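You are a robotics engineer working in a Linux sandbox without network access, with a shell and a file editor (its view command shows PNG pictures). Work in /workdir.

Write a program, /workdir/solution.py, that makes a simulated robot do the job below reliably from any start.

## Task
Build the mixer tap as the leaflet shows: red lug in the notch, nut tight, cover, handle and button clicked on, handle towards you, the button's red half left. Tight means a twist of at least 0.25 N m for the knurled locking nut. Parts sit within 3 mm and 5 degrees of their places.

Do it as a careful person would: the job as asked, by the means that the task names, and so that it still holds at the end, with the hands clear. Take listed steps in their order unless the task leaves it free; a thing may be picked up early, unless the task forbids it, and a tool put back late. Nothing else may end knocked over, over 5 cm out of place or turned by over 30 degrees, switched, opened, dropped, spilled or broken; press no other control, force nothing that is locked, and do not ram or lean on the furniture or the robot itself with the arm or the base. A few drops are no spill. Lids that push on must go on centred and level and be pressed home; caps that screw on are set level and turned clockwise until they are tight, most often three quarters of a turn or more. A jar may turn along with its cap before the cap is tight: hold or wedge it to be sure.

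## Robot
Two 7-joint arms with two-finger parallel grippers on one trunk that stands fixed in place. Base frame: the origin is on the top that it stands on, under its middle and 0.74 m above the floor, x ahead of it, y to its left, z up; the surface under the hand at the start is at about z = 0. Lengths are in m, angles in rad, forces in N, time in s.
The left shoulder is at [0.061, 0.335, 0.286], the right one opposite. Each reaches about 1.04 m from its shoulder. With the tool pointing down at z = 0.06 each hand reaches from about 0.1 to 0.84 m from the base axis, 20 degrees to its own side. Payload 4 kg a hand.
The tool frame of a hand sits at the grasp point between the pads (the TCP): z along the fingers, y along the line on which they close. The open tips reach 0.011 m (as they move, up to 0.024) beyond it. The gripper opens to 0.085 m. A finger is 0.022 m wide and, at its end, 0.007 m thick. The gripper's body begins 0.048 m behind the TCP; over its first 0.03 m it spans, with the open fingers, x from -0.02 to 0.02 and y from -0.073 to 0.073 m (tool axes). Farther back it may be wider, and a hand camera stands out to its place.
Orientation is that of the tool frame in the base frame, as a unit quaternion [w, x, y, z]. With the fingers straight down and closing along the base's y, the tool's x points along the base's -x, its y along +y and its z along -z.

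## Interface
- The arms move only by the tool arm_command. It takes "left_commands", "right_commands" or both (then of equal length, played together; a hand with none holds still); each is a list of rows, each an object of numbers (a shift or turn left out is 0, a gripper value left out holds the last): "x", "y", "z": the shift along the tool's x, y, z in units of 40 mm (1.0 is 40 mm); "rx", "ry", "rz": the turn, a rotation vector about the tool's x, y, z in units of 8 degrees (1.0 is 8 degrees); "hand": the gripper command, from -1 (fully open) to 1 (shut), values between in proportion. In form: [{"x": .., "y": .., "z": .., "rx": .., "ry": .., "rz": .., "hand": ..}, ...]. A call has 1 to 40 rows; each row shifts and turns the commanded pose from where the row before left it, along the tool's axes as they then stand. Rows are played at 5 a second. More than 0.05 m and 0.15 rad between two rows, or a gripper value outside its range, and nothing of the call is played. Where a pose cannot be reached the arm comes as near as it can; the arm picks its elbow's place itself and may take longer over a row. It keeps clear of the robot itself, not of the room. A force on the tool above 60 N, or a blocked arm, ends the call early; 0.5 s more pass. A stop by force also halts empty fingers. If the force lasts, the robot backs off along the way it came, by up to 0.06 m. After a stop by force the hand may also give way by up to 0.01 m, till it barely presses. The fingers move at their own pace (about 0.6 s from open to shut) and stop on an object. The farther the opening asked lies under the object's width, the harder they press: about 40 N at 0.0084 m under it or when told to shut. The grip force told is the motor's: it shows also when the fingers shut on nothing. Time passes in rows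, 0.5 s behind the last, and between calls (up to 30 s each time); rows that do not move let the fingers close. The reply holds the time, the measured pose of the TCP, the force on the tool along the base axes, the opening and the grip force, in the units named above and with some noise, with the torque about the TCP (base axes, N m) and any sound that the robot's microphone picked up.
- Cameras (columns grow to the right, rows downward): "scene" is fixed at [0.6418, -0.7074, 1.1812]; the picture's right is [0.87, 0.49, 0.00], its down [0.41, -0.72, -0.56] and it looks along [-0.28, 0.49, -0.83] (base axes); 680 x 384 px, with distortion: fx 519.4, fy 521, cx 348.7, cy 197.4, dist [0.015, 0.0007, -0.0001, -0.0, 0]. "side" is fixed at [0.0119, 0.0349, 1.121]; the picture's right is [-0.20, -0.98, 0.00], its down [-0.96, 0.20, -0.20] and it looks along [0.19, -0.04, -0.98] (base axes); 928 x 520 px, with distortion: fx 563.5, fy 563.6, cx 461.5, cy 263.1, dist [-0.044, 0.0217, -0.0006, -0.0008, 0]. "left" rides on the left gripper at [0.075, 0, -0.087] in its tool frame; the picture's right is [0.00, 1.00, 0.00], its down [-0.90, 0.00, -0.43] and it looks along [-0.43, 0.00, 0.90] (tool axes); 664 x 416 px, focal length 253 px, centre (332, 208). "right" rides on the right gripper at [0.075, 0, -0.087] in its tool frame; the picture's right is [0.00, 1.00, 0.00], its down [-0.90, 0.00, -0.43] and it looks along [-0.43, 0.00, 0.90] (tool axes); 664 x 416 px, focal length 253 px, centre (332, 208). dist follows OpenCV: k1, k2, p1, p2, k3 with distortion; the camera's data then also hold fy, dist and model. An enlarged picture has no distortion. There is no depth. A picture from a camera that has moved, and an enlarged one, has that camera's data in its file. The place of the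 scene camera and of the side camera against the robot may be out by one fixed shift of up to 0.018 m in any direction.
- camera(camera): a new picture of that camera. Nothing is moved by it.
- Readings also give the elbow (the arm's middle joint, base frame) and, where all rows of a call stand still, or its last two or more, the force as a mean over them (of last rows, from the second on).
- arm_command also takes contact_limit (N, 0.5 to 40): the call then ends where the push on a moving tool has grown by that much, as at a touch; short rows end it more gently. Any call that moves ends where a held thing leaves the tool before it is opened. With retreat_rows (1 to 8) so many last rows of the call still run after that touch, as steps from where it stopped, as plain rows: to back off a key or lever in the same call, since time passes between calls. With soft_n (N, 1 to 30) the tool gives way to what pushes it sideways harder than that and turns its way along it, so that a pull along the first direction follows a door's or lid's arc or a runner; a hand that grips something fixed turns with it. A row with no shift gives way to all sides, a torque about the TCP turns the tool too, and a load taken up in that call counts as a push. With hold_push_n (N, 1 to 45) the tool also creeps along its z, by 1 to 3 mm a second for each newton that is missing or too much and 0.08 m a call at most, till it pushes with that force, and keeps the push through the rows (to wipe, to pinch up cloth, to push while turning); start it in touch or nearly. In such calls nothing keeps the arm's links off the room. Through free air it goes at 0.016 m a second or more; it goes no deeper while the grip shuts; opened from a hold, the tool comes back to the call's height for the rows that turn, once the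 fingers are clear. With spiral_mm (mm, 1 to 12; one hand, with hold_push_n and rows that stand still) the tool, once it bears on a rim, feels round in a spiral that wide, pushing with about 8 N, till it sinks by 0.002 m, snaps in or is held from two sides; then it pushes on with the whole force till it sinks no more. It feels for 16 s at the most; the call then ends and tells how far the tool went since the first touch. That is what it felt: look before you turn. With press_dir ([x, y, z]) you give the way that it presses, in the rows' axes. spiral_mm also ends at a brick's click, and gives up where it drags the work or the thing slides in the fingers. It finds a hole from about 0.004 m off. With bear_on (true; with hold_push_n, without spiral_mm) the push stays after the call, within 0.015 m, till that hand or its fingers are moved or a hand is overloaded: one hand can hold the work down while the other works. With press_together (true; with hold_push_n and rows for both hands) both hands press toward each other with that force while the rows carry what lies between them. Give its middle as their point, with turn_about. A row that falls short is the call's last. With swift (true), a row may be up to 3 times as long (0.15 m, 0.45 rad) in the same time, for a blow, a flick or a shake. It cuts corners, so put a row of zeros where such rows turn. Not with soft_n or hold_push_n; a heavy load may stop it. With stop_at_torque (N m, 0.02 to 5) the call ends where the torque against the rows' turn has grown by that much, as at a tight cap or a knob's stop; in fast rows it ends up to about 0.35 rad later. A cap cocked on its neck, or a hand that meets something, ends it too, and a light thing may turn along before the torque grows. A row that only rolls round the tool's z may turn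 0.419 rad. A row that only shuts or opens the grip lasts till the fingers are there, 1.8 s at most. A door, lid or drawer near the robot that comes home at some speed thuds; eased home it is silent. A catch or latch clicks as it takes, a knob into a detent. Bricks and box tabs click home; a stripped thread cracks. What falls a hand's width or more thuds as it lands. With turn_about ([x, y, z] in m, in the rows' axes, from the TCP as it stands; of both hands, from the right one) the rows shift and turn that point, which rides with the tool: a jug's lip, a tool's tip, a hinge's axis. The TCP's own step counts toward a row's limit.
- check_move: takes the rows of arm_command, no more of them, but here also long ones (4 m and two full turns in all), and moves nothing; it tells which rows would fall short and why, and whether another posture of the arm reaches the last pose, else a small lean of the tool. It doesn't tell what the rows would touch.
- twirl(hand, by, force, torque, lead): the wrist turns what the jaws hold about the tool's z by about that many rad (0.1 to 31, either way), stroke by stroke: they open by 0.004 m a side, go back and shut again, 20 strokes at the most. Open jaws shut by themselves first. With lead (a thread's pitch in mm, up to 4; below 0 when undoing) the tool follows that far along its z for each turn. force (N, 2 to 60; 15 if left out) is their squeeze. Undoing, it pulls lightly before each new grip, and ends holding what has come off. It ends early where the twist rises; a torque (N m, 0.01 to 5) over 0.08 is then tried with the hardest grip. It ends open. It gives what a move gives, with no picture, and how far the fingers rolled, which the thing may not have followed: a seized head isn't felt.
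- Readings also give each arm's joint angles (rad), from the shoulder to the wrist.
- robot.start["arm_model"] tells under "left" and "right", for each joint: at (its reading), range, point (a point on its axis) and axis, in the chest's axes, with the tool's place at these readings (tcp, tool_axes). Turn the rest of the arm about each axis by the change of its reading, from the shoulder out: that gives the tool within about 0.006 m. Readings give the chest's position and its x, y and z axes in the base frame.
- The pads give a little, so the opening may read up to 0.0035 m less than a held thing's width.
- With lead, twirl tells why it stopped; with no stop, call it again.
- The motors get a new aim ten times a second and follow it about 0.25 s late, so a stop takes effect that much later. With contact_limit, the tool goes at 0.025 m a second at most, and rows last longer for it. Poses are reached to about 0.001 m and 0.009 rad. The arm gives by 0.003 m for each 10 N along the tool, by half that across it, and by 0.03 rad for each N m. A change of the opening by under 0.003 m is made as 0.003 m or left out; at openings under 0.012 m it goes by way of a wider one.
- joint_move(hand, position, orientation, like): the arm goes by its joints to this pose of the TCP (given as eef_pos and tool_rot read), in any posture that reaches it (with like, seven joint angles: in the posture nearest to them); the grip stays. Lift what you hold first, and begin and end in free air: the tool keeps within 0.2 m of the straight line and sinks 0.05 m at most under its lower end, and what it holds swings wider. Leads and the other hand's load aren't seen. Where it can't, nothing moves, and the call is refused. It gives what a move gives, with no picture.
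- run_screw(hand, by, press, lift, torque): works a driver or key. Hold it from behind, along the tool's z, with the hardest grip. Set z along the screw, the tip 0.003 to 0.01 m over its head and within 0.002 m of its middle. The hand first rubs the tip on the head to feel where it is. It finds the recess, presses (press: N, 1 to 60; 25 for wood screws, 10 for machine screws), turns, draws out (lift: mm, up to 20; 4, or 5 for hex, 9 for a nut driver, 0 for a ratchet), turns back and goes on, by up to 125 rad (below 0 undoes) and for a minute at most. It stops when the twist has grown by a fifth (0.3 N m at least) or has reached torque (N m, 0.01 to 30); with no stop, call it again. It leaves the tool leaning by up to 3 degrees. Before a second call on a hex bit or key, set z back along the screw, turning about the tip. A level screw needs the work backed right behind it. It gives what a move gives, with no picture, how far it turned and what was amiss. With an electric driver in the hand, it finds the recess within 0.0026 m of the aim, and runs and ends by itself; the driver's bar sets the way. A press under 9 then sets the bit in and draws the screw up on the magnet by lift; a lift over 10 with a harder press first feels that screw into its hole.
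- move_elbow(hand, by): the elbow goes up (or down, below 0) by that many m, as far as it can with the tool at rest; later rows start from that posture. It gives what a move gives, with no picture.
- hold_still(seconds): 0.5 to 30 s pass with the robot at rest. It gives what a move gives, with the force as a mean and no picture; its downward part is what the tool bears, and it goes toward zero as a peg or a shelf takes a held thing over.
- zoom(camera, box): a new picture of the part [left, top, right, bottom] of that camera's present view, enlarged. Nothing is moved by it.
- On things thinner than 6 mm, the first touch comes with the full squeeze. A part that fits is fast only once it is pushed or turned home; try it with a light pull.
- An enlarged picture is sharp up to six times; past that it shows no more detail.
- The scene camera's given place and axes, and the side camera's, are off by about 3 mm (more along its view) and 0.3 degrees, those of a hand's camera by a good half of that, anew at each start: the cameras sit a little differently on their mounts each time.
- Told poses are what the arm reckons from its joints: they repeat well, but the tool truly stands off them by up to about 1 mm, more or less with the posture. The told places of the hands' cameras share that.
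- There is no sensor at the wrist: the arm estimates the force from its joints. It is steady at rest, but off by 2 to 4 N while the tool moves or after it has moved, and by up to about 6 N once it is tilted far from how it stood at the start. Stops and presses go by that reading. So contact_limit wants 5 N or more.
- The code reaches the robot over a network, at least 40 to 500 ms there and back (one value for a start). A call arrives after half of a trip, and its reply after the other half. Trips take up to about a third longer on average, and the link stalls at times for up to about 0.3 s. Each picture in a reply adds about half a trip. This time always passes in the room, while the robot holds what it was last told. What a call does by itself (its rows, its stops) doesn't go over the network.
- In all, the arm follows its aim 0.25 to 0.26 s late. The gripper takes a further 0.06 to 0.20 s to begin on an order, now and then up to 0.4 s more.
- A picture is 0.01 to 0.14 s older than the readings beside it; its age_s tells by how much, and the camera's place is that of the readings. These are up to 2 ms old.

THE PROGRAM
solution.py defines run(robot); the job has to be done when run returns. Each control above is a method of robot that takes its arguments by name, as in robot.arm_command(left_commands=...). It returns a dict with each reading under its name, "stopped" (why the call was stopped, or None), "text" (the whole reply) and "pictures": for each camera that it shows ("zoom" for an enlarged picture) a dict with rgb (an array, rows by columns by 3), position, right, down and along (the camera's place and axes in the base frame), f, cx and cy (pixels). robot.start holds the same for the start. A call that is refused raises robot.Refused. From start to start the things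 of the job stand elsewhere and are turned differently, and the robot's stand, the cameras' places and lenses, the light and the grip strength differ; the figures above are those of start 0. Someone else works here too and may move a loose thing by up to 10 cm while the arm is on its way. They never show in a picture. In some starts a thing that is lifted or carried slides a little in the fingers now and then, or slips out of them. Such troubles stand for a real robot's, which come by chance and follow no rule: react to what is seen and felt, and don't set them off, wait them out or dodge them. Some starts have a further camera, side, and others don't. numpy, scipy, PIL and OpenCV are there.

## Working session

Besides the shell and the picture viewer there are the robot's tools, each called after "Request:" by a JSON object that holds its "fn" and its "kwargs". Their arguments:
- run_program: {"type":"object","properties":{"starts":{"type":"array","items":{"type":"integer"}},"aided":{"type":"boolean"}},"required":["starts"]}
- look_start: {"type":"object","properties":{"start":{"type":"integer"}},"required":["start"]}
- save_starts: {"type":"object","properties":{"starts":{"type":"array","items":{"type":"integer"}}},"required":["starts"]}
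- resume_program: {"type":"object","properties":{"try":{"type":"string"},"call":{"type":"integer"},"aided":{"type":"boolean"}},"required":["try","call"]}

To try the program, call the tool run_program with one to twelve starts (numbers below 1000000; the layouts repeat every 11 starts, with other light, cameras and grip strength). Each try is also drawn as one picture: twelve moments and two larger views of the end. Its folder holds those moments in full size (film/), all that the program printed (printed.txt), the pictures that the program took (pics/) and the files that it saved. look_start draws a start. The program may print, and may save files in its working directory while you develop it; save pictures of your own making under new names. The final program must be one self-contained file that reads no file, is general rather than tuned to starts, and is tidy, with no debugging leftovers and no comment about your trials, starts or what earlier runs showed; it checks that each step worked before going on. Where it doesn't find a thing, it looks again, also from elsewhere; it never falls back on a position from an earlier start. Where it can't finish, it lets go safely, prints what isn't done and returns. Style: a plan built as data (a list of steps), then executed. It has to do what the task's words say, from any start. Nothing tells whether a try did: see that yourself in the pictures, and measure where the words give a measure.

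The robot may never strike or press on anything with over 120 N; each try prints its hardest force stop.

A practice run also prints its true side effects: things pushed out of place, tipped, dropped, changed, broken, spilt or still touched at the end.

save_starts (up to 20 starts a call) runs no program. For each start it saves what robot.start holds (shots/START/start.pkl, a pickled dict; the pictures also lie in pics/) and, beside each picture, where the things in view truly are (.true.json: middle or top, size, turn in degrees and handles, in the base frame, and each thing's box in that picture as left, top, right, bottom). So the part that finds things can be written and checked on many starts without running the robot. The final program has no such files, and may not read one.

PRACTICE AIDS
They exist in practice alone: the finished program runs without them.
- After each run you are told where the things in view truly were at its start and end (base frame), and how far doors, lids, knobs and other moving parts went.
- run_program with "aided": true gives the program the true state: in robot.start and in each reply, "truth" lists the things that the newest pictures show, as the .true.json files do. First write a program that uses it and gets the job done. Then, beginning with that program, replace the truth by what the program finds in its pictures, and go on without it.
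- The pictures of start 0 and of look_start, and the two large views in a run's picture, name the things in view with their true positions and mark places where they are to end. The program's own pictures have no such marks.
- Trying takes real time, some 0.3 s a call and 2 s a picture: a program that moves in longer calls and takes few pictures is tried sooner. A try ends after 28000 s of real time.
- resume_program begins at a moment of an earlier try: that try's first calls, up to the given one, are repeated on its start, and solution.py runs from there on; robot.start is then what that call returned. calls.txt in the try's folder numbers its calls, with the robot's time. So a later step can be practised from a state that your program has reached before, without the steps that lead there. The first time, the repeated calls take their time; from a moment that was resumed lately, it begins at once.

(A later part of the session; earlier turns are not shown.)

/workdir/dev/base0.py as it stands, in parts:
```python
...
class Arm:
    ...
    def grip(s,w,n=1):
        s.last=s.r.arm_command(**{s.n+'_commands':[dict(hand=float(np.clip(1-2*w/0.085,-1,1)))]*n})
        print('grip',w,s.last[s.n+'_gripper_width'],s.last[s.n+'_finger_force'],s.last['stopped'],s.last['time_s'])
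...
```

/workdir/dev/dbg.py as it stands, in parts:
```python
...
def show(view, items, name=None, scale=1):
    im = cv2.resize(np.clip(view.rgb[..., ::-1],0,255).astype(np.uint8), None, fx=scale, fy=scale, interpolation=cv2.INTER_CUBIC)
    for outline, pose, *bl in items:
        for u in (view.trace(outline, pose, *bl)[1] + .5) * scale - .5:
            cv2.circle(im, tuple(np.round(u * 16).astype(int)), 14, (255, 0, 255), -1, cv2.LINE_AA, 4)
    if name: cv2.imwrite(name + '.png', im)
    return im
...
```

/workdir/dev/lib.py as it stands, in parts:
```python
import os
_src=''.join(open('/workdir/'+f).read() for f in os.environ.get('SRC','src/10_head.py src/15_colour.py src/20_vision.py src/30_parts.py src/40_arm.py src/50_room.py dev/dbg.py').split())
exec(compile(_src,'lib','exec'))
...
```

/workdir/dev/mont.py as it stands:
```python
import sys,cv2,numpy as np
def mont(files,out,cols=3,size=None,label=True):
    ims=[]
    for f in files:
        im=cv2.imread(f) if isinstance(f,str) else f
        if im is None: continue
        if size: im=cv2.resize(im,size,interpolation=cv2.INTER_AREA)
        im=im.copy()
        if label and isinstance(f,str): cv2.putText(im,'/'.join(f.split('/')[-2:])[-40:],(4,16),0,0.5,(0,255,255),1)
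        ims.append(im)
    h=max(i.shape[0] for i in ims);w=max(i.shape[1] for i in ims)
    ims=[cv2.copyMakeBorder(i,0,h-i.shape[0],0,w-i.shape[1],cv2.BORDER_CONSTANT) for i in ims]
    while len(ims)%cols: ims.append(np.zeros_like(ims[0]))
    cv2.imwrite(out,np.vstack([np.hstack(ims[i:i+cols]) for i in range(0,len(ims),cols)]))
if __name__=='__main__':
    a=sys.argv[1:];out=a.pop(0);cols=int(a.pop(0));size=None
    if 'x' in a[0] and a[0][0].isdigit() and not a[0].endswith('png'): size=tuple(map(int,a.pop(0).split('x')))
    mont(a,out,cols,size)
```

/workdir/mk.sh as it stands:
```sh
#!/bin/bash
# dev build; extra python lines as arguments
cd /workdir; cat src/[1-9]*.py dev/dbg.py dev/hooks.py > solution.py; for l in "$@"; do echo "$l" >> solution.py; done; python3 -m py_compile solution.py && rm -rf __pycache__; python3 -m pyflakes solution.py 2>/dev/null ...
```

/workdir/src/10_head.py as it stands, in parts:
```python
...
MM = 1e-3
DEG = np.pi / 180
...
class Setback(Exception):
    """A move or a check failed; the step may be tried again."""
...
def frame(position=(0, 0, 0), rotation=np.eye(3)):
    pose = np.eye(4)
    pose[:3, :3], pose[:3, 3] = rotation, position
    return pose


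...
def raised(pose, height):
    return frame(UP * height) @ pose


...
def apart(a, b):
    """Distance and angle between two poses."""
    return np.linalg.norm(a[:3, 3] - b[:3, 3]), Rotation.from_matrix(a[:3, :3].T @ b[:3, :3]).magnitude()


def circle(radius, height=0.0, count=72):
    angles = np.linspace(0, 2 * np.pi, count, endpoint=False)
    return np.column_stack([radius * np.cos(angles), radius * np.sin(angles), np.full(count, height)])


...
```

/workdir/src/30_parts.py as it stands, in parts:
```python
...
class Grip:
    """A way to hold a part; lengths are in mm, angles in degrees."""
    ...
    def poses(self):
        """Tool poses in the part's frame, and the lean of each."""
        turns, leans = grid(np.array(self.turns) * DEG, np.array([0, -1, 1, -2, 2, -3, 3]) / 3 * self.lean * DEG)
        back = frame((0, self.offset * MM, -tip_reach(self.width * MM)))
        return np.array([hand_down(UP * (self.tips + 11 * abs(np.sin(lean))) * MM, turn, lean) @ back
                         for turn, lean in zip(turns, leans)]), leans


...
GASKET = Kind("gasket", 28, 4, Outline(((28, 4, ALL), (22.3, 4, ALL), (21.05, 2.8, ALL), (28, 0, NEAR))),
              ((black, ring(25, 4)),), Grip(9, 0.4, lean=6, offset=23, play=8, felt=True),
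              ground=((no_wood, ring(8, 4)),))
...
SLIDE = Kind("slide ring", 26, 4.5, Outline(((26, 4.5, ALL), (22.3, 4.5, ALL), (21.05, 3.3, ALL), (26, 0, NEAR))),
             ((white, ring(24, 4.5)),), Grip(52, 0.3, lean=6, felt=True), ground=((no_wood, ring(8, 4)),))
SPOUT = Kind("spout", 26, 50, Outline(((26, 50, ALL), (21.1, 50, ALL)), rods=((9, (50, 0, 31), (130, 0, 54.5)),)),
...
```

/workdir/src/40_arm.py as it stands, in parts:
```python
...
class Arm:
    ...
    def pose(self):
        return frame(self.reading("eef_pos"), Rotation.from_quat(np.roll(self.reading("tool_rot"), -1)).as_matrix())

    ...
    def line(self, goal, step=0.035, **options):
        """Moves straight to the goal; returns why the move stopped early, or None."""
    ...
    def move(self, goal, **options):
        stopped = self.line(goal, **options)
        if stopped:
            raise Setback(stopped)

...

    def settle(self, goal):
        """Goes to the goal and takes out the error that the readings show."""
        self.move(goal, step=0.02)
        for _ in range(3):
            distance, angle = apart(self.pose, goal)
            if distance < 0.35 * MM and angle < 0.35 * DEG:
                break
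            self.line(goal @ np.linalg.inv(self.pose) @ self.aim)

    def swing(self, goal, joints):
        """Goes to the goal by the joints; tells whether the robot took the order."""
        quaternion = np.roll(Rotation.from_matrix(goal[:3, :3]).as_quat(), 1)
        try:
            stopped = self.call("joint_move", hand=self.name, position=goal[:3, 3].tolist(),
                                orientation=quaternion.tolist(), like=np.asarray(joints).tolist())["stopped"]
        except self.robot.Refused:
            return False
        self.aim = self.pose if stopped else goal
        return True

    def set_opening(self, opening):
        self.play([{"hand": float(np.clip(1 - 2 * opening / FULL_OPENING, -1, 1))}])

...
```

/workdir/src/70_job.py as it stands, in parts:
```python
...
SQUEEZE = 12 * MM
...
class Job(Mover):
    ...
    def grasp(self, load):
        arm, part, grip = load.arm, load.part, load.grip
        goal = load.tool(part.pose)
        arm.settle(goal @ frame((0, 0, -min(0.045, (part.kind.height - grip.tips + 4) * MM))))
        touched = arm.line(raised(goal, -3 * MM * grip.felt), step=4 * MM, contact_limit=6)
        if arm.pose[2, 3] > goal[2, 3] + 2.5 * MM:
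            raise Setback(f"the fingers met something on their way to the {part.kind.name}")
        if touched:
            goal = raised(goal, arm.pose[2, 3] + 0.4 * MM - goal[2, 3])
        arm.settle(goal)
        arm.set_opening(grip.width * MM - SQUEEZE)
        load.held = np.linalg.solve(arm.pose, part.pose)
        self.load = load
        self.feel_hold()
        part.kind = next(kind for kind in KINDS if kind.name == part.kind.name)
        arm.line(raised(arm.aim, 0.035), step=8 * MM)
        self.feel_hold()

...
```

```bash
cd /workdir && python3 - <<'E'
import re
p='src/40_arm.py';s=open(p).read()
old=s[s.index('    def settle(self, goal):'):s.index('    def swing(')]
new='''    def settle(self, goal):
        """Goes to the goal and takes out the error that the readings show."""
        self.move(goal, step=0.02)
        for _ in range(2):
            distance, angle = apart(self.pose, goal)
            if distance < 0.8 * MM and angle < 0.6 * DEG:
                break
            self.line(halfway(self.aim, goal @ np.linalg.inv(self.pose) @ self.aim))

'''
s=s.replace(old,new);open(p,'w').write(s)
p='src/10_head.py';s=open(p).read()
s=s.replace('''def circle(radius''','''def halfway(a, b):
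    return frame((a[:3, 3] + b[:3, 3]) / 2, Rotation.from_matrix([a[:3, :3], b[:3, :3]]).mean().as_matrix())


def circle(radius''');open(p,'w').write(s)
p='src/30_parts.py';s=open(p).read()
s=s.replace("Grip(9, 0.4, lean=6, offset=23, play=8, felt=True)","Grip(9, 0, lean=0, offset=23, play=8, felt=True)").replace("Grip(52, 0.3, lean=6, felt=True)","Grip(52, 0, lean=0, felt=True)")
s=s.replace("np.array([0, -1, 1, -2, 2, -3, 3]) / 3 * self.lean * DEG)","np.unique(np.linspace(-self.lean, self.lean, 7)) * DEG)")
open(p,'w').write(s)
p='src/70_job.py';s=open(p).read()
old=s[s.index("        touched = arm.line(raised(goal, -3"):s.index("        arm.set_opening(grip.width * MM - SQUEEZE)")]
new='''        arm.line(raised(goal, -4 * MM * grip.felt), step=(2 if grip.felt else 4) * MM, contact_limit=6)
        if arm.pose[2, 3] > goal[2, 3] + 2.5 * MM:
            raise Setback(f"the fingers met something on their way to the {part.kind.name}")
'''
s=s.replace(old,new);open(p,'w').write(s)
E
./mk.sh
```

```text
(no output)
```

Request:
{"fn": "run_program", "kwargs": {"starts": [0], "aided": true}}

```text
start 0: the program ran to its end; ended at 661 s after 294 calls; force stops 0; side effects: none; picture: runs/016_start0/film.png
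truly, at the start (base frame, m): base gasket middle [0.3, 0.277, 0.016], turned -103.0 degrees; plinth ring middle [0.454, 0.182, 0.007], turned -124.0 degrees; slide ring middle [0.281, 0.193, 0.016], turned -103.0 degrees; swivel spout middle [0.135, -0.094, 0.025], turned 175.0 degrees; slide ring middle [0.262, 0.109, 0.016], turned -103.0 degrees; valve cartridge middle [0.385, -0.094, 0.036], turned 128.0 degrees; knurled locking nut middle [0.179, 0.221, 0.008], turned -7.0 degrees; dome cover middle [0.334, -0.371, 0.012], turned 140.0 degrees; tap handle middle [0.205, -0.274, 0.017], turned 72.0 degrees; hot and cold button middle [0.342, -0.294, 0.006], turned -140.0 degrees; tap carton middle [0.63, 0.37, 0.035], turned -86.0 degrees; mixer tap leaflet middle [0.596, -0.152, 0.133], turned -97.0 degrees; ring rest middle [0.281, 0.193, 0.007], turned -103.0 degrees
truly, at the end (base frame, m): base gasket middle [0.254, -0.1, 0.032], turned -38.0 degrees; plinth ring middle [0.255, -0.1, 0.041], turned -160.0 degrees; slide ring middle [0.255, -0.1, 0.049], turned -75.0 degrees; swivel spout middle [0.177, -0.099, 0.086], turned -91.0 degrees; slide ring middle [0.255, -0.101, 0.105], turned -34.0 degrees; valve cartridge middle [0.255, -0.099, 0.123], turned -153.0 degrees; knurled locking nut middle [0.255, -0.1, 0.122], turned 150.0 degrees; dome cover middle [0.255, -0.1, 0.127], turned 138.0 degrees; tap handle middle [0.076, -0.232, 0.017], turned 161.0 degrees; hot and cold button middle [0.035, -0.051, 0.01], turned 106.0 degrees; ring rest middle [0.28, 0.195, 0.007], turned -103.0 degrees; mixer tap leaflet middle [0.596, -0.152, 0.133], turned -97.0 degrees; prop block middle [0.225, -0.423, 0.017], turned -90.0 degrees
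rm_c2  p[ 241.3 -107.5  217.3] F[ 0.5 -2.7 -0.5] w56.4 
    f047_seated_handle q 0.16 xyz [ 254.08 -103.67  131.76] head -165.6 z [-0.1 -0.1] | d [-0.6 -2.3 -2.2] 14.3deg
=== 11 button clicked on, red half left (call 267, t 622, real 229)
   #269 t625 r joint0  p[ 358.  -294.6  289.6] F[ 0.5 -1.3 -0.2] w74.3 
  take right cost 0.84 yaw -21 lean 8 swivel -0.00
   #270 t626 r arm_c1 [0.15] p[ 358.1 -294.9  289.7] F[ 0.8 -1.1 -0.6] w36.4 
   #271 t628 r arm_c6  p[ 358.6 -294.8   97. ] F[-0.7 -0.4 -0.7] w36.4 
    f048_lying_button q 0.73 xyz [ 342.15 -293.67    0.14] head 39.5 z [ 0. -0.] | d [-4.1 -3.5  0.1] 0.3deg
   #273 t630 r arm_c3  p[ 346.9 -295.2   40.5] F[ 0.3  0.  -0.5] w36.4 
   #274 t632 r arm_c4 {'contact_limit': 6} p[ 344.9 -295.3   27.2] F[ 0.   0.3 -0.7] w36.4 
   #275 t633 r arm_c1 [0.81] p[ 345.1 -295.4   27.5] F[ 0.   0.5 -0.3] w19.6 
   #276 t635 r arm_c5  p[ 345.2 -295.4   62.4] F[ 0.4 -0.5 -1.6] w19.6 
   #277 t638 r arm_c10  p[ 344.3 -295.   291. ] F[ 1.3 -0.3 -2. ] w19.6 
   #278 t639 l arm_c3  p[ 241.8 -107.1  289.7] F[ 1.  -2.2  0. ] w56.4 
   #279 t642 l joint0  p[235.7 182.  369.5] F[ 0.8 -2.2 -0.4] w56.4 
   #281 t645 r joint0  p[258.5 -98.7 290. ] F[-0.2 -1.2 -0.7] w19.6 
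  take right cost 0.05 yaw 30 lean 8 swivel -0.00
   #282 t646 r arm_c4  p[258.2 -99.4 212.9] F[-0.3 -0.3 -1.2] w19.6 
    f049_gripped_button q 0.61 xyz [ 255.03 -101.28  185.74] head 90.1 z [0.4 0.5] | d [ 0.1 -0.6  0.2] 0.5deg
   #284 t648 r arm_c1  p[258.  -99.3 201.3] F[-0.1 -0.2  0.5] w19.6 
   #285 t648 r arm_c1  p[258.9 -98.  201.5] F[ 0.1 -0.7 -1.1] w19.6 
   #286 t649 r arm_c1  p[258.6 -98.7 201.7] F[-0.5 -0.4 -1. ] w19.6 
   #287 t652 r arm_c11 {'contact_limit': 7} p[258.2 -98.4 185.8] F[-0.3  0.1  0.4] w19.6 
  lower to 158.0 -> 158.2
    f050_gripped_button q 0.65 xyz [ 255.   -100.56  158.18] head 90.0 z [ 0.3 -0.3] | d [-0.1 -0.7 -0.4] 0.1deg
   #289 t656 r arm_c11 {'contact_limit': 36} p[259.8 -98.2 184.8] F[-2.4 -3.3 23. ] w20.0 
  lower to 147.0 -> 156.8
    f051_gripped_button q 0.68 xyz [ 257.02 -100.06  157.73] head 88.6 z [2.9 1.6] | d [0.3 0.4 0.6] 3.5deg
   #291 t658 r arm_c1 [0.15] p[259.9 -98.4 185.5] F[-0.5 -0.5 -1.3] w35.6 
   #292 t660 r arm_c2  p[259.  -98.  222.5] F[-0.7 -0.8 -2.5] w35.6 
    f052_seated_button q 0.10 xyz [ 254.26 -100.43  170.67] head -179.8 z [-0. -0.] | d [-1.1 -0.2  9.3] 90.1deg
=== 12 hands clear (call 293, t 660, real 246)
   #294 t661 r arm_c3  p[259.1 -98.6 290.1] F[-0.4  0.  -2.1] w35.6 
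The tap is built.
```

```bash
cd /workdir && sed -n '/=== 2 /,/=== 11/p' runs/016_start0/printed.txt | cut -c1-330
```

```text
=== 2 gasket on the body (call 63, t 90, real 46)
   #64 t92 r arm_c2  p[ 254.9 -100.2  290.2] F[ 0.7 -0.2 -1.3] w85.3 
   #65 t96 l joint0  p[ 30.8 162.7 370.4] F[-0.9 -2.8 -0.3] w85.3 
   #67 t105 r joint0  p[315.4 261.4 289.9] F[ 0.6 -0.2 -0.4] w85.3 
  take right cost 1.09 yaw 46 lean 0 swivel -0.00
   #68 t107 r arm_c1 [0.6] p[315.5 261.4 289.9] F[ 0.5 -0.2 -0.2] w16.8 
   #69 t109 r arm_c6  p[316.1 261.8 108.6] F[-0.5 -0.4  0. ] w16.8 
    f011_lying_gasket q 0.00 xyz [296.16 274.72   0.03] head 75.9 z [0. 0.] | d [-3.3 -2.8  0.1] 0.0deg
    f012_lying_gasket q 0.70 xyz [299.93 276.64  14.06] head -105.4 z [0. 0.] | d [ 0.5 -0.9  0.1] 178.7deg
   #71 t111 r arm_c4  p[316.2 260.8  46.4] F[0.4 0.1 0.5] w16.8 
   #72 t113 r arm_c6 {'contact_limit': 6} p[316.2 260.5  38.7] F[-0.7 -1.2  0.7] w16.8 stopped in row 6 (right hand): the force on the tool changed by as much as was asked; the commanded pose now lies on the row's line, as far along as the tool got
   #73 t114 r arm_c1 [1.0] p[316.2 260.7  38.7] F[-0.8 -0.4  0.2] w8.8 
   #74 t116 r arm_c5  p[316.  260.5  73.6] F[ 1.  -0.3 -2. ] w8.8 
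   #75 t118 r arm_c9  p[316.  260.3 289.3] F[ 0.3  0.3 -0.1] w8.8 
   #77 t124 r joint0  p[274.4 -88.7 289.9] F[-0.2  0.2  0. ] w8.8 
  take right cost 0.22 yaw 120 lean 0 swivel -0.00
   #78 t126 r arm_c6  p[273.9 -88.7 159.1] F[ 0.2 -0.4  0.8] w8.8 
    f013_gripped_gasket q 0.66 xyz [ 254.67 -100.26  135.58] head 149.8 z [0.4 1.4] | d [0.3 0.2 1.1] 1.2deg
   #80 t128 r arm_c1  p[274.3 -89.2 147. ] F[ 0.1  0.1 -0.8] w8.8 
   #81 t130 r arm_c8 {'contact_limit': 6} p[274.3 -88.8 142.7] F[ 0.1 -1.   1. ] w8.8 stopped in row 8 (right hand): the force on the tool changed by as much as was asked; the commanded pose now lies on the row's line, as far along as the tool got
  lower to 115.5 -> 118.4
   #82 t131 r arm_c1 [0.6] p[274.3 -88.8 142.7] F[ 0.2 -0.8  0.4] w16.8 
   #83 t132 r arm_c1  p[273.7 -89.2 168. ] F[ 0.9 -0.7 -2. ] w16.8 
    f014_seated_gasket q 0.78 xyz [ 254.85 -100.58   29.88] head -180.0 z [0.1 0.1] | d [-0.5 -0.3 -0.5] 0.2deg
=== 3 plinth ring on the gasket (call 84, t 132, real 60)
   #86 t138 l joint0  p[455.1 182.7 290. ] F[-1.5 -1.7  0. ] w85.3 
  take left cost 0.29 yaw 105 lean 0 swivel 0.00
   #87 t139 l arm_c1 [-0.74] p[455.  182.5 289.8] F[-1.6 -1.7  0. ] w74.3 
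   #88 t141 l arm_c6  p[454.3 182.1  90.2] F[ 1.  -0.6 -1.8] w74.3 
    f015_lying_plinth q 0.91 xyz [453.64 180.57  -0.26] head -0.0 z [ 0. -0.] | d [-0.9 -1.7 -0.3] 0.0deg
   #90 t142 l arm_c3  p[453.3 180.9  35.9] F[-0.4 -1.1  1.5] w74.3 
   #91 t144 l arm_c4 {'contact_limit': 6} p[453.7 180.4  20. ] F[0.1 0.2 2.2] w74.3 
   #92 t145 l arm_c1 [-0.08] p[453.9 180.6  21.2] F[ 0.2 -0.3  2.3] w58.0 
   #93 t147 l arm_c5  p[453.8 180.7  56. ] F[-1.   1.4 -1. ] w58.0 
   #94 t150 l arm_c10  p[453.5 180.5 291.2] F[-1.6 -2.3 -1.9] w58.0 
   #95 t151 r arm_c5  p[274.1 -90.  290.7] F[-0.2  0.1 -1.4] w16.8 
   #96 t154 r joint0  p[ 360.  -330.3  370.2] F[-0.2  0.7 -0.6] w16.8 
   #98 t158 l joint0  p[ 254.5 -102.2  289.5] F[ 0.9 -2.1  0.2] w57.3 
  take left cost 0.11 yaw 75 lean 0 swivel 0.00
   #99 t159 l arm_c6  p[ 254.5 -101.7  155.3] F[-1.  -1.8 -0.1] w57.3 
    f016_gripped_plinth q 0.84 xyz [ 253.93 -101.6   134.31] head -30.1 z [-0.2 -0.1] | d [-0.4 -0.   0.5] 0.1deg
   #101 t161 l arm_c1  p[ 255.4 -101.4  143.6] F[ 0.7 -3.1 -1.2] w57.3 
   #102 t163 l arm_c9 {'contact_limit': 8} p[ 255.2 -101.9  126. ] F[ 1.1 -3.3 -1.4] w57.3 
  lower to 106.0 -> 105.0
   #103 t166 l arm_c10 {'contact_limit': 12} p[ 255.3 -101.8   89.5] F[-0.3  0.   1.1] w57.3 
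  lower to 69.0 -> 68.5
   #104 t167 l arm_c1 [-0.74] p[ 255.3 -101.9   89.5] F[-0.1  0.   1.6] w74.3 
   #105 t169 l arm_c3  p[ 254.4 -101.1  168.5] F[ 1.8 -1.   0.2] w74.3 
    f017_seated_plinth q 0.88 xyz [ 254.7  -100.85   34.15] head -179.5 z [-0.2 -0.3] | d [0.1 0.5 0.1] 0.6deg
=== 4 lower slide ring on (call 106, t 169, real 74)
   #107 t171 l arm_c5  p[ 254.6 -100.8  289.8] F[ 0.2 -2.1 -1.3] w74.3 
   #108 t176 l joint0  p[341.7 432.2 370.1] F[ 0.5 -2.5 -0.3] w74.3 
   #110 t180 r joint0  p[283.1 196.  290. ] F[ 0.3 -0.9  0.4] w16.8 
  take right cost 1.03 yaw 78 lean 0 swivel -0.00
   #111 t182 r arm_c1 [-0.6] p[282.7 195.5 289.9] F[ 0.5  0.3 -1. ] w68.5 
   #112 t184 r arm_c6  p[283.1 195.4  98.2] F[0.6 0.2 0.5] w68.5 
    f018_lying_slide q 0.00 xyz [277.17 189.43   0.21] head 78.4 z [0. 0.] | d [-5.5 -6.   0.2] 0.0deg
    f019_lying_slide q 0.75 xyz [280.27 194.5   14.62] head 78.3 z [0. 0.] | d [-2.4 -0.9  0.6] 0.1deg
   #114 t185 r arm_c3  p[280.  194.8  43.9] F[-0.3 -0.3 -0.5] w68.5 
   #115 t187 r arm_c4 {'contact_limit': 6} p[280.1 194.6  28.7] F[-0.5 -0.9  0.9] w68.5 
   #116 t188 r arm_c1 [0.06] p[280.2 194.6  28.9] F[-0.2 -0.8  1.2] w50.4 
   #117 t190 r arm_c5  p[280.7 194.4  64.4] F[ 0.2 -0.7 -1.4] w50.4 
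   #118 t193 r arm_c10  p[279.9 194.2 290.3] F[-0.1 -1.  -2.2] w50.4 
   #120 t196 r joint0  p[ 255.1 -100.3  290. ] F[ 0.6  0.1 -1. ] w50.4 
  take right cost 0.44 yaw 105 lean 0 swivel -0.00
   #121 t198 r arm_c6  p[ 254.8 -100.4  149.6] F[ 0.5  0.2 -0.2] w50.4 
    f020_gripped_slide q 0.76 xyz [255.1  -99.77 135.47] head 105.0 z [-0.3 -0.3] | d [0.2 0.7 0.2] 0.4deg
   #123 t200 r arm_c1  p[ 254.7 -100.7  137.7] F[ 0.3  0.  -0.2] w50.4 
   #124 t202 r arm_c9 {'contact_limit': 8} p[ 254.9 -100.7  120.1] F[ 0.4 -0.6  0.6] w50.4 
  lower to 106.0 -> 105.6
   #125 t204 r arm_c8 {'contact_limit': 12} p[ 254.3 -100.3   89.6] F[ 0.8 -0.5  0.1] w50.0 
  lower to 75.5 -> 75.1
   #126 t206 r arm_c1 [-0.6] p[ 254.3 -100.4   89.6] F[ 0.3 -0.7  0.3] w68.0 
   #127 t207 r arm_c3  p[ 254.4 -101.4  168.5] F[-0.3  0.2 -0.9] w68.0 
    f021_seated_slide q 0.75 xyz [ 255.29 -100.26   47.75] head 179.8 z [ 0.2 -0.2] | d [-0.1 -0.   0.3] 0.4deg
=== 5 spout on (call 128, t 207, real 89)
   #129 t209 r arm_c5  p[ 254.1 -101.   290.1] F[ 0.3  0.  -1.5] w68.0 
   #130 t213 r joint0  p[ 359.8 -330.8  370.3] F[ 0.7  0.2 -0.2] w68.0 
   #132 t218 l joint0  p[ 127.5 -160.7  289.9] F[ 1.5 -1.5 -0.6] w74.3 
  take left cost 0.33 yaw -79 lean 13 swivel 0.00
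   #133 t219 l arm_c1 [-0.6] p[ 128.3 -160.2  289.8] F[ 0.7 -1.9 -0.4] w68.5 
   #134 t221 l arm_c6  p[ 128.2 -160.7  113.7] F[ 0.3 -0.4  1.1] w68.5 
    f022_lying_spout q 0.59 xyz [ 128.04 -171.72    1.74] head 84.6 z [0.1 3.8] | d [ 1.3 13.3  0.9] 2.3deg
    f023_lying_spout q 0.92 xyz [ 127.26 -178.84    5.76] head 85.3 z [ 1.1 12.5] | d [ 0.5  6.1 -0. ] 0.4deg
   #136 t223 l arm_c2  p[ 128.9 -162.3   78.6] F[-1.2 -1.9 -0.6] w68.5 
   #137 t225 l arm_c9 {'contact_limit': 6} p[ 128.1 -170.3   45.2] F[ 0.6 -2.3  1.6] w68.5 
   #138 t227 l arm_c1 [0.06] p[ 128.1 -170.3   45.6] F[ 0.6 -2.4  1.9] w51.9 
   #139 t228 l arm_c5  p[ 128.2 -169.6   80.4] F[ 2.  -2.7 -2.5] w51.9 
   #140 t231 l arm_c9  p[ 129.  -169.2  289.3] F[-1. -3. -4.] w51.9 
   #142 t236 l joint0  p[ 254.4 -101.3  289.7] F[-0.9 -1.3 -3.8] w51.9 
  take left cost 0.15 yaw 15 lean 0 swivel 0.00
   #143 t238 l arm_c5  p[ 255.4 -100.9  175.8] F[-0.1  0.5 -3. ] w51.9 
    f024_gripped_spout q 0.81 xyz [ 254.65 -102.15  134.52] head 180.0 z [-4.  -0.8] | d [-0.6 -1.1 -0.5] 3.8deg
   #145 t239 l arm_c1  p[257.9 -99.9 164.3] F[-0.2 -0.3 -2.2] w51.9 
   #146 t242 l arm_c9 {'contact_limit': 8} p[258.1 -99.2 147.1] F[ 1.1  0.1 -3.1] w51.9 
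  lower to 106.0 -> 106.0
   #147 t246 l arm_c15 {'contact_limit': 12} p[258.6 -99.5  92.1] F[ 0.8 -1.6  2.5] w51.9 
  lower to 49.5 -> 51.0
   #148 t247 l arm_c1 [-0.6] p[258.6 -99.5  92.3] F[ 1.6 -3.1 -0.4] w68.5 
   #149 t249 l arm_c3  p[258.8 -99.5 168.2] F[ 0.1 -0.8 -2.4] w68.5 
    f025_seated_spout q 0.72 xyz [ 254.82 -100.83   54.37] head -179.9 z [-0.7 -0. ] | d [0.2 0.5 2.9] 0.7deg
=== 6 upper slide ring on (call 150, t 249, real 103)
   #151 t251 l arm_c5  p[258.6 -99.3 289.6] F[ 0.2 -2.3 -0.8] w68.5 
   #152 t254 l joint0  p[ 30.4 162.8 370.3] F[-0.2 -4.8 -0.4] w68.5 
   #154 t265 r joint0  p[264.8  98.7 289.7] F[ 1.3 -0.2  1.1] w68.0 
  take right cost 0.86 yaw -87 lean 8 swivel -0.00
   #155 t266 r arm_c1 [-0.6] p[264.9  98.7 289.9] F[ 1.3 -0.1  1. ] w68.0 
   #156 t268 r arm_c6  p[265.   99.3  98.9] F[ 0.2 -0.2  1.1] w68.0 
    f026_lying_slide q 0.00 xyz [258.22 118.89   0.17] head 78.2 z [ 0. -0.] | d [-6.1  7.6  0.2] 0.0deg
    f027_lying_slide q 0.70 xyz [261.24 110.72  14.43] head -98.8 z [ 0. -0.] | d [-3.  -0.6  0.4] 177.0deg
   #158 t270 r arm_c3  p[262.2 105.8  44.3] F[ 0.6 -0.1  1.7] w68.0 
   #159 t271 r arm_c4 {'contact_limit': 6} p[261.3 108.3  30.6] F[ 0.7 -0.7  0.9] w68.0 
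   #160 t272 r arm_c1 [0.06] p[261.4 108.3  30.9] F[ 0.8 -0.8  1.4] w51.7 
   #161 t274 r arm_c5  p[261.1 108.2  65.5] F[ 0.5  0.1 -2.6] w51.7 
   #162 t277 r arm_c9  p[261.2 107.8 290. ] F[ 0.8 -0.1 -0.8] w51.7 
   #164 t282 r joint0  p[ 257.9 -100.6  290.2] F[ 0.   1.6 -1.7] w51.7 
  take right cost 0.09 yaw -15 lean 8 swivel -0.00
   #165 t284 r arm_c6  p[ 257.4 -101.2  151.8] F[ 0.2  0.8 -0.9] w51.7 
    f028_gripped_slide q 0.75 xyz [ 255.78 -100.32  135.47] head 149.9 z [-0.2 -0.4] | d [0.7 0.1 0.1] 0.3deg
   #167 t286 r arm_c1  p[ 257.2 -101.   139.9] F[ 0.7 -0.5 -0.4] w51.7 
   #168 t288 r arm_c8 {'contact_limit': 8} p[ 256.9 -100.9  125.6] F[ 0.7 -0.2  0.5] w51.7 
  lower to 109.0 -> 108.9
   #169 t289 r arm_c1 [-0.6] p[ 256.8 -100.9  125.7] F[ 0.7 -0.2  0.5] w68.5 
   #170 t290 r arm_c2  p[ 256.9 -101.4  168.2] F[-0.7 -0.5 -1.2] w68.5 
    f029_seated_slide q 0.84 xyz [ 254.91 -100.56  102.36] head -179.9 z [-1.4 -0.1] | d [-0.5 -0.3  0.5] 1.4deg
=== 7 cartridge in, its red lug in the notch (call 171, t 290, real 117)
   #172 t293 r arm_c5  p[ 255.8 -101.8  290.6] F[-1.4 -1.2 -1.8] w68.5 
   #174 t296 r joint0  p[381.1 -99.7 289.6] F[-0.1 -0.8 -0.6] w68.5 
  take right cost 0.15 yaw -54 lean 0 swivel -0.00
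   #175 t297 r arm_c1 [0.41] p[380.9 -99.8 289.7] F[-0.4 -1.  -1. ] w25.2 
   #176 t299 r arm_c4  p[ 381.2 -100.2  150.8] F[-0.2 -0.1  0.5] w25.2 
    f030_lying_cartridge q 0.49 xyz [384.27 -94.75   0.3 ] head 38.5 z [-0.  0.] | d [3.3 5.4 0.3] 2.1deg
   #178 t301 r arm_c3  p[384.2 -95.  100.3] F[ 0.4 -0.1 -0.4] w25.2 
   #179 t302 r arm_c5 {'contact_limit': 6} p[384.3 -94.9  81.7] F[ 0.1  0.1 -0.2] w25.2 
   #180 t304 r arm_c1 [1.0] p[384.4 -94.8  81.8] F[ 0.4  0.1 -0.3] w9.2 
   #181 t306 r arm_c5  p[384.5 -94.7 116.6] F[ 0.1 -0.6 -2. ] w8.8 
   #182 t308 r arm_c7  p[384.1 -95.  290.5] F[ 0.  -0.4 -2.2] w8.8 
   #184 t315 r joint0  p[ 255.1 -100.4  290.4] F[ 0.1 -0.2 -0.9] w8.8 
  take right cost 0.14 yaw 90 lean 0 swivel -0.00
   #185 t316 r arm_c3  p[255.1 -99.9 216.6] F[ 0.5 -0.9 -0.5] w8.8 
    f031_gripped_cartridge q 0.57 xyz [ 255.82 -100.08  136.56] head -172.2 z [-0.1  0.6] | d [ 0.6 -0.   1.5] 7.9deg
   #187 t318 r arm_c1  p[ 254.3 -100.4  203.3] F[-0.7 -0.2 -1. ] w8.8 
   #188 t320 r arm_c9 {'contact_limit': 8} p[ 254.5 -100.4  186.5] F[-0.1 -0.8 -1. ] w8.8 
  lower to 106.0 -> 106.1
   #189 t323 r arm_c8 {'contact_limit': 12} p[ 255.5 -100.6  168.7] F[-0.1 -0.7  0.3] w9.2 stopped in row 7 (right hand): the force on the tool changed by as much as was asked; the commanded pose now lies on the row's line, as far along as the tool got
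  lower to 76.0 -> 88.3
   #190 t324 r arm_c1 [0.41] p[ 255.5 -100.6  168.6] F[-0.2 -0.5 -0.2] w24.8 
   #191 t325 r arm_c1  p[ 255.  -100.5  201. ] F[-0.2  0.  -0.5] w24.8 
    f032_seated_cartridge q 0.33 xyz [ 256.32 -100.74   74.62] head -174.3 z [0.2 0.8] | d [ 0.9 -0.5 -3.8] 5.7deg
=== 8 nut tight (call 192, t 325, real 129)
   #193 t327 r arm_c4  p[ 253.9 -100.3  291.1] F[-0.1 -0.9 -1.8] w24.8 
   #194 t333 l joint0  p[341.9 432.5 370. ] F[-0.6 -1.5 -0.4] w68.5 
   #196 t337 r joint0  p[175.7 214.7 289.5] F[ 0.7 -1.6 -0.9] w24.8 
  take right cost 0.41 yaw 75 lean 0 swivel -0.00
   #197 t338 r arm_c1 [-0.54] p[176.  214.5 289.9] F[ 0.4 -1.4 -0.8] w65.7 
   #198 t340 r arm_c6  p[175.9 214.7  92.9] F[-0.3 -0.4 -0.6] w65.7 
    f033_lying_nut q 0.66 xyz [179.41 220.04   0.04] head -0.0 z [-0.  0.] | d [3.4 5.4 0.1] 0.0deg
   #200 t342 r arm_c3  p[179.8 219.7  40.2] F[-0.4  0.  -0.1] w65.7 
   #201 t343 r arm_c5 {'contact_limit': 6} p[179.  219.8  23.5] F[ 0.7 -0.8  1. ] w65.7 
   #202 t345 r arm_c1 [0.12] p[178.9 219.8  23.8] F[ 1.1 -1.   1.5] w49.6 
   #203 t346 r arm_c5  p[179.5 219.7  59.1] F[ 0.6 -1.3 -2.5] w49.6 
   #204 t349 r arm_c10  p[179.1 219.2 289.4] F[-0.2  0.2 -2.5] w49.6 
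   #206 t353 r joint0  p[ 254.9 -100.2  289.9] F[ 0.3  0.2 -0.3] w49.6 
  take right cost 0.23 yaw 0 lean 0 swivel -0.00
   #207 t354 r arm_c4  p[ 255.  -100.1  191.1] F[-0.2 -0.2  0.2] w49.6 
    f034_gripped_nut q 0.59 xyz [255.84 -99.92 168.14] head -74.9 z [-0.2  0.2] | d [0.4 0.7 0.8] 0.1deg
   #209 t356 r arm_c1  p[ 254.2 -100.4  178.3] F[ 0.1 -0.8 -1.2] w49.6 
   #210 t361 r arm_c25 {'contact_limit': 8} p[ 254.2 -100.4  138.1] F[ 0.6 -0.2  0.8] w49.6 stopped in row 23 (right hand): the force on the tool changed by as much as was asked; the commanded pose now lies on the row's line, as far along as the tool got
  lower to 106.0 -> 114.7
   #211 t436 r twirl0 {'by': 20, 'force': 15, 'torque': 0.4, 'lead': 1.5} p[ 254.8 -100.4  144.5] F[-0.6 -0.1 -0.8] w73.6 fingers rolled: 13.945 strokes: 7
   #212 t496 r twirl0 {'by': 20, 'force': 15, 'torque': 0.4, 'lead': 1.5} p[ 254.7 -100.   147.6] F[ 0.1 -0.3 -0.7] w74.1 fingers rolled: 6.842 strokes: 6
   #213 t519 r twirl0 {'by': 20, 'force': 15, 'torque': 0.4, 'lead': 1.5} p[254.8 -99.5 154.7] F[ 1.  -0.3 -1.4] w23.9 fingers rolled: 0.0 strokes: 0 stopped: the grip shut on nothing
   #214 t521 r arm_c1 [-0.55] p[254.7 -99.6 154.6] F[ 0.  -0.4 -1.4] w65.9 
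   #215 t522 r arm_c1  p[254.3 -99.9 174.7] F[ 0.1 -0.7 -2.1] w65.9 
    f035_seated_nut q 0.42 xyz [255.65 -99.72 114.38] head -180.0 z [ 0.1 -1.1] | d [0.3 0.5 8. ] 1.1deg
=== 9 dome cover clicked on (call 216, t 522, real 190)
   #217 t524 r arm_c5  p[254.  -99.3 290.7] F[ 0.9  0.1 -2.6] w65.9 
   #219 t533 r joint0  p[ 344.4 -379.9  290.5] F[ 0.5  1.1 -1. ] w65.9 
  take right cost 1.09 yaw -15 lean 8 swivel -0.00
   #220 t534 r arm_c1 [-0.73] p[ 344.4 -379.8  290.5] F[ 0.5  1.  -1. ] w74.1 
   #221 t536 r arm_c6  p[ 344.6 -379.8   92.6] F[ 0.   0.8 -0.2] w74.1 
    f036_lying_dome q 0.88 xyz [ 334.21 -370.81    0.11] head -0.0 z [0. 0.] | d [1.6 5.8 0.1] 0.0deg
   #223 t538 r arm_c3  p[ 340.2 -372.2   49.1] F[ 0.  -0.6  0.2] w74.1 
   #224 t540 r arm_c7 {'contact_limit': 6} p[ 336.5 -371.5   24. ] F[ 0.5 -0.3  0.5] w74.1 
   #225 t541 r arm_c1 [-0.07] p[ 336.9 -371.7   24.1] F[ 0.7 -0.4  0.6] w56.4 
   #226 t543 r arm_c5  p[ 336.8 -371.5   59.3] F[-0.1 -0.2 -2.4] w56.4 
   #227 t546 r arm_c10  p[ 336.8 -371.2  290.8] F[-0.1 -0.4 -1.8] w56.4 
   #229 t550 r joint0  p[ 257.6 -100.6  289.9] F[ 1.3 -0.8 -1.7] w56.4 
  take right cost 0.05 yaw -15 lean 8 swivel -0.00
   #230 t551 r arm_c4  p[ 257.5 -102.   190.5] F[1.4 0.  0.3] w56.4 
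    f037_gripped_dome q 0.81 xyz [ 254.68 -100.76  166.98] head -0.3 z [-0.1  0.1] | d [-0.2  0.3  0.5] 0.2deg
   #232 t553 r arm_c1  p[ 257.7 -101.7  178.6] F[ 0.3  0.4 -0.8] w56.4 
   #233 t559 r arm_c35 {'contact_limit': 7} p[ 258.1 -101.2  140.4] F[ 0.2 -1.3  0.4] w56.4 stopped in row 29 (right hand): the force on the tool changed by as much as was asked; the commanded pose now lies on the row's line, as far along as the tool got
  lower to 103.0 -> 116.5
    f038_gripped_dome q 0.71 xyz [ 255.58 -100.12  116.6 ] head 0.3 z [ 0.6 -0.2] | d [ 0.4 -0.1 -0.3] 0.7deg
   #235 t565 r arm_c25 {'contact_limit': 36} p[ 258.6 -101.   126.9] F[-2.  -6.4 31.3] w55.2 heard: snap
  lower to 92.0 -> 102.7
    f039_gripped_dome q 0.20 xyz [253.36 -97.12 110.97] head 0.2 z [10.5 -3.7] | d [-2.9  2.6  7.9] 11.0deg
   #237 t568 r arm_c1 [-0.73] p[ 258.6 -101.   127.1] F[ 0.6 -0.2 -0.5] w74.3 
   #238 t569 r arm_c2  p[ 256.4 -101.1  179.4] F[ 0.1  0.3 -2.8] w74.3 
    f040_seated_dome q 0.74 xyz [255.32 -99.87 114.91] head -179.9 z [ 1.  -1.8] | d [-0.1  0.4  8.5] 2.1deg
=== 10 handle clicked on, towards the robot (call 239, t 569, real 209)
   #240 t571 r arm_c5  p[ 257.1 -102.1  288.9] F[ 0.1 -0.2 -1.9] w74.3 
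   #241 t576 r joint0  p[ 290.  -523.   370.2] F[ 1.3  0.4 -2.6] w74.3 
   #243 t581 l joint0  p[ 188.4 -259.8  290.1] F[ 1.1 -2.4 -0.1] w68.5 
  take left cost 1.00 yaw 12 lean 10 swivel 0.00
   #244 t582 l arm_c1 [-0.32] p[ 188.5 -259.6  289.7] F[ 0.8 -2.1 -0.2] w56.4 
   #245 t584 l arm_c6  p[ 189.  -259.6   98. ] F[-1.  -1.2  0.3] w56.4 
    f041_lying_handle q 0.67 xyz [ 175.86 -263.56   -0.24] head -18.8 z [-0. -0.] | d [ 3.1 -0.5 -0.2] 0.5deg
   #247 t586 l arm_c2  p[ 185.6 -262.2   61.5] F[-1.3 -3.2 -0.9] w56.4 
   #248 t588 l arm_c9 {'contact_limit': 6} p[ 179.9 -262.8   28.9] F[ 0.8 -1.9 -0.1] w56.4 
   #249 t589 l arm_c1 [0.34] p[ 179.8 -263.1   29. ] F[ 0.5 -3.1  0. ] w39.2 
   #250 t591 l arm_c5  p[ 180.2 -262.6   63.7] F[-0.6 -1.5 -5.6] w39.2 
   #251 t594 l arm_c10  p[ 180.2 -262.2  289.6] F[-0.5 -2.9 -1. ] w39.2 
   #253 t603 l joint0  p[ 251.2 -103.7  290.4] F[-0.7 -0.3 -0.3] w39.2 
  take left cost 0.19 yaw -150 lean 10 swivel 0.00
   #254 t604 l arm_c4  p[ 250.8 -103.1  196.5] F[-1.2 -3.6 -1.4] w39.2 
    f042_gripped_handle q 0.62 xyz [258.63 -99.27 161.08] head 178.8 z [-2.5 -1.4] | d [ 4.2  2.1 -6.2] 3.2deg
   #256 t606 l arm_c1  p[ 248.7 -104.6  190.5] F[ 0.2 -2.2 -1.9] w39.2 
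    f043_gripped_handle q 0.56 xyz [260.1  -98.44 149.73] head -178.5 z [-0.7 -0.5] | d [ 5.1  3.1 -5. ] 1.8deg
   #258 t607 l arm_c1  p[ 244.  -107.   196.1] F[ 2.2 -1.8 -2.8] w39.2 
    f044_gripped_handle q 0.56 xyz [ 257.47 -100.73  153.49] head -179.2 z [0.8 0.7] | d [ 2.5  0.8 -1.6] 1.3deg
   #260 t609 l arm_c1  p[ 240.3 -107.7  196.8] F[ 1.4 -2.3 -2. ] w39.2 
   #261 t611 l arm_c16 {'contact_limit': 7} p[ 240.5 -108.3  188.3] F[ 0.5 -0.9  1.1] w39.2 stopped in row 9 (left hand): the force on the tool changed by as much as was asked; the commanded pose now lies on the row's line, as far along as the tool got
  lower to 131.0 -> 146.0
    f045_gripped_handle q 0.50 xyz [ 252.9  -102.46  147.16] head -179.3 z [0.7 0.4] | d [-1.8 -0.7  1.2] 1.2deg
   #263 t618 l arm_c28 {'contact_limit': 36} p[ 234.6 -113.3  171.9] F[-11.1  -2.8  19.2] w39.2 
  lower to 120.0 -> 130.9
    f046_gripped_handle q 0.41 xyz [ 241.39 -110.58  133.15] head -174.8 z [-5.3 -2.4] | d [-6.1 -2.9  2.3] 8.1deg
   #265 t621 l arm_c1 [-0.32] p[ 234.3 -113.4  172.1] F[ 0.7 -1.2 -1.7] w56.4 
   #266 t622 l arm_c2  p[ 241.3 -107.5  217.3] F[ 0.5 -2.7 -0.5] w56.4 
    f047_seated_handle q 0.16 xyz [ 254.08 -103.67  131.76] head -165.6 z [-0.1 -0.1] | d [-0.6 -2.3 -2.2] 14.3deg
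=== 11 button clicked on, red half left (call 267, t 622, real 229)
```

View /workdir/runs/016_start0/film.png

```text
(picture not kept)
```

```bash
cd /workdir && R=runs/016_start0; python3 dev/mont.py my/m.png 3 $R/f030*.jpg $R/f031*.jpg $R/f032*.jpg $R/f041*.jpg $R/f042*.jpg $R/f043*.jpg $R/f024*.jpg $R/f025*.jpg $R/f035*.jpg; python3 -c "
import cv2;print(cv2.imread('/workdir/my/m.png').shape)"
```

```text
(1248, 1992, 3)
```

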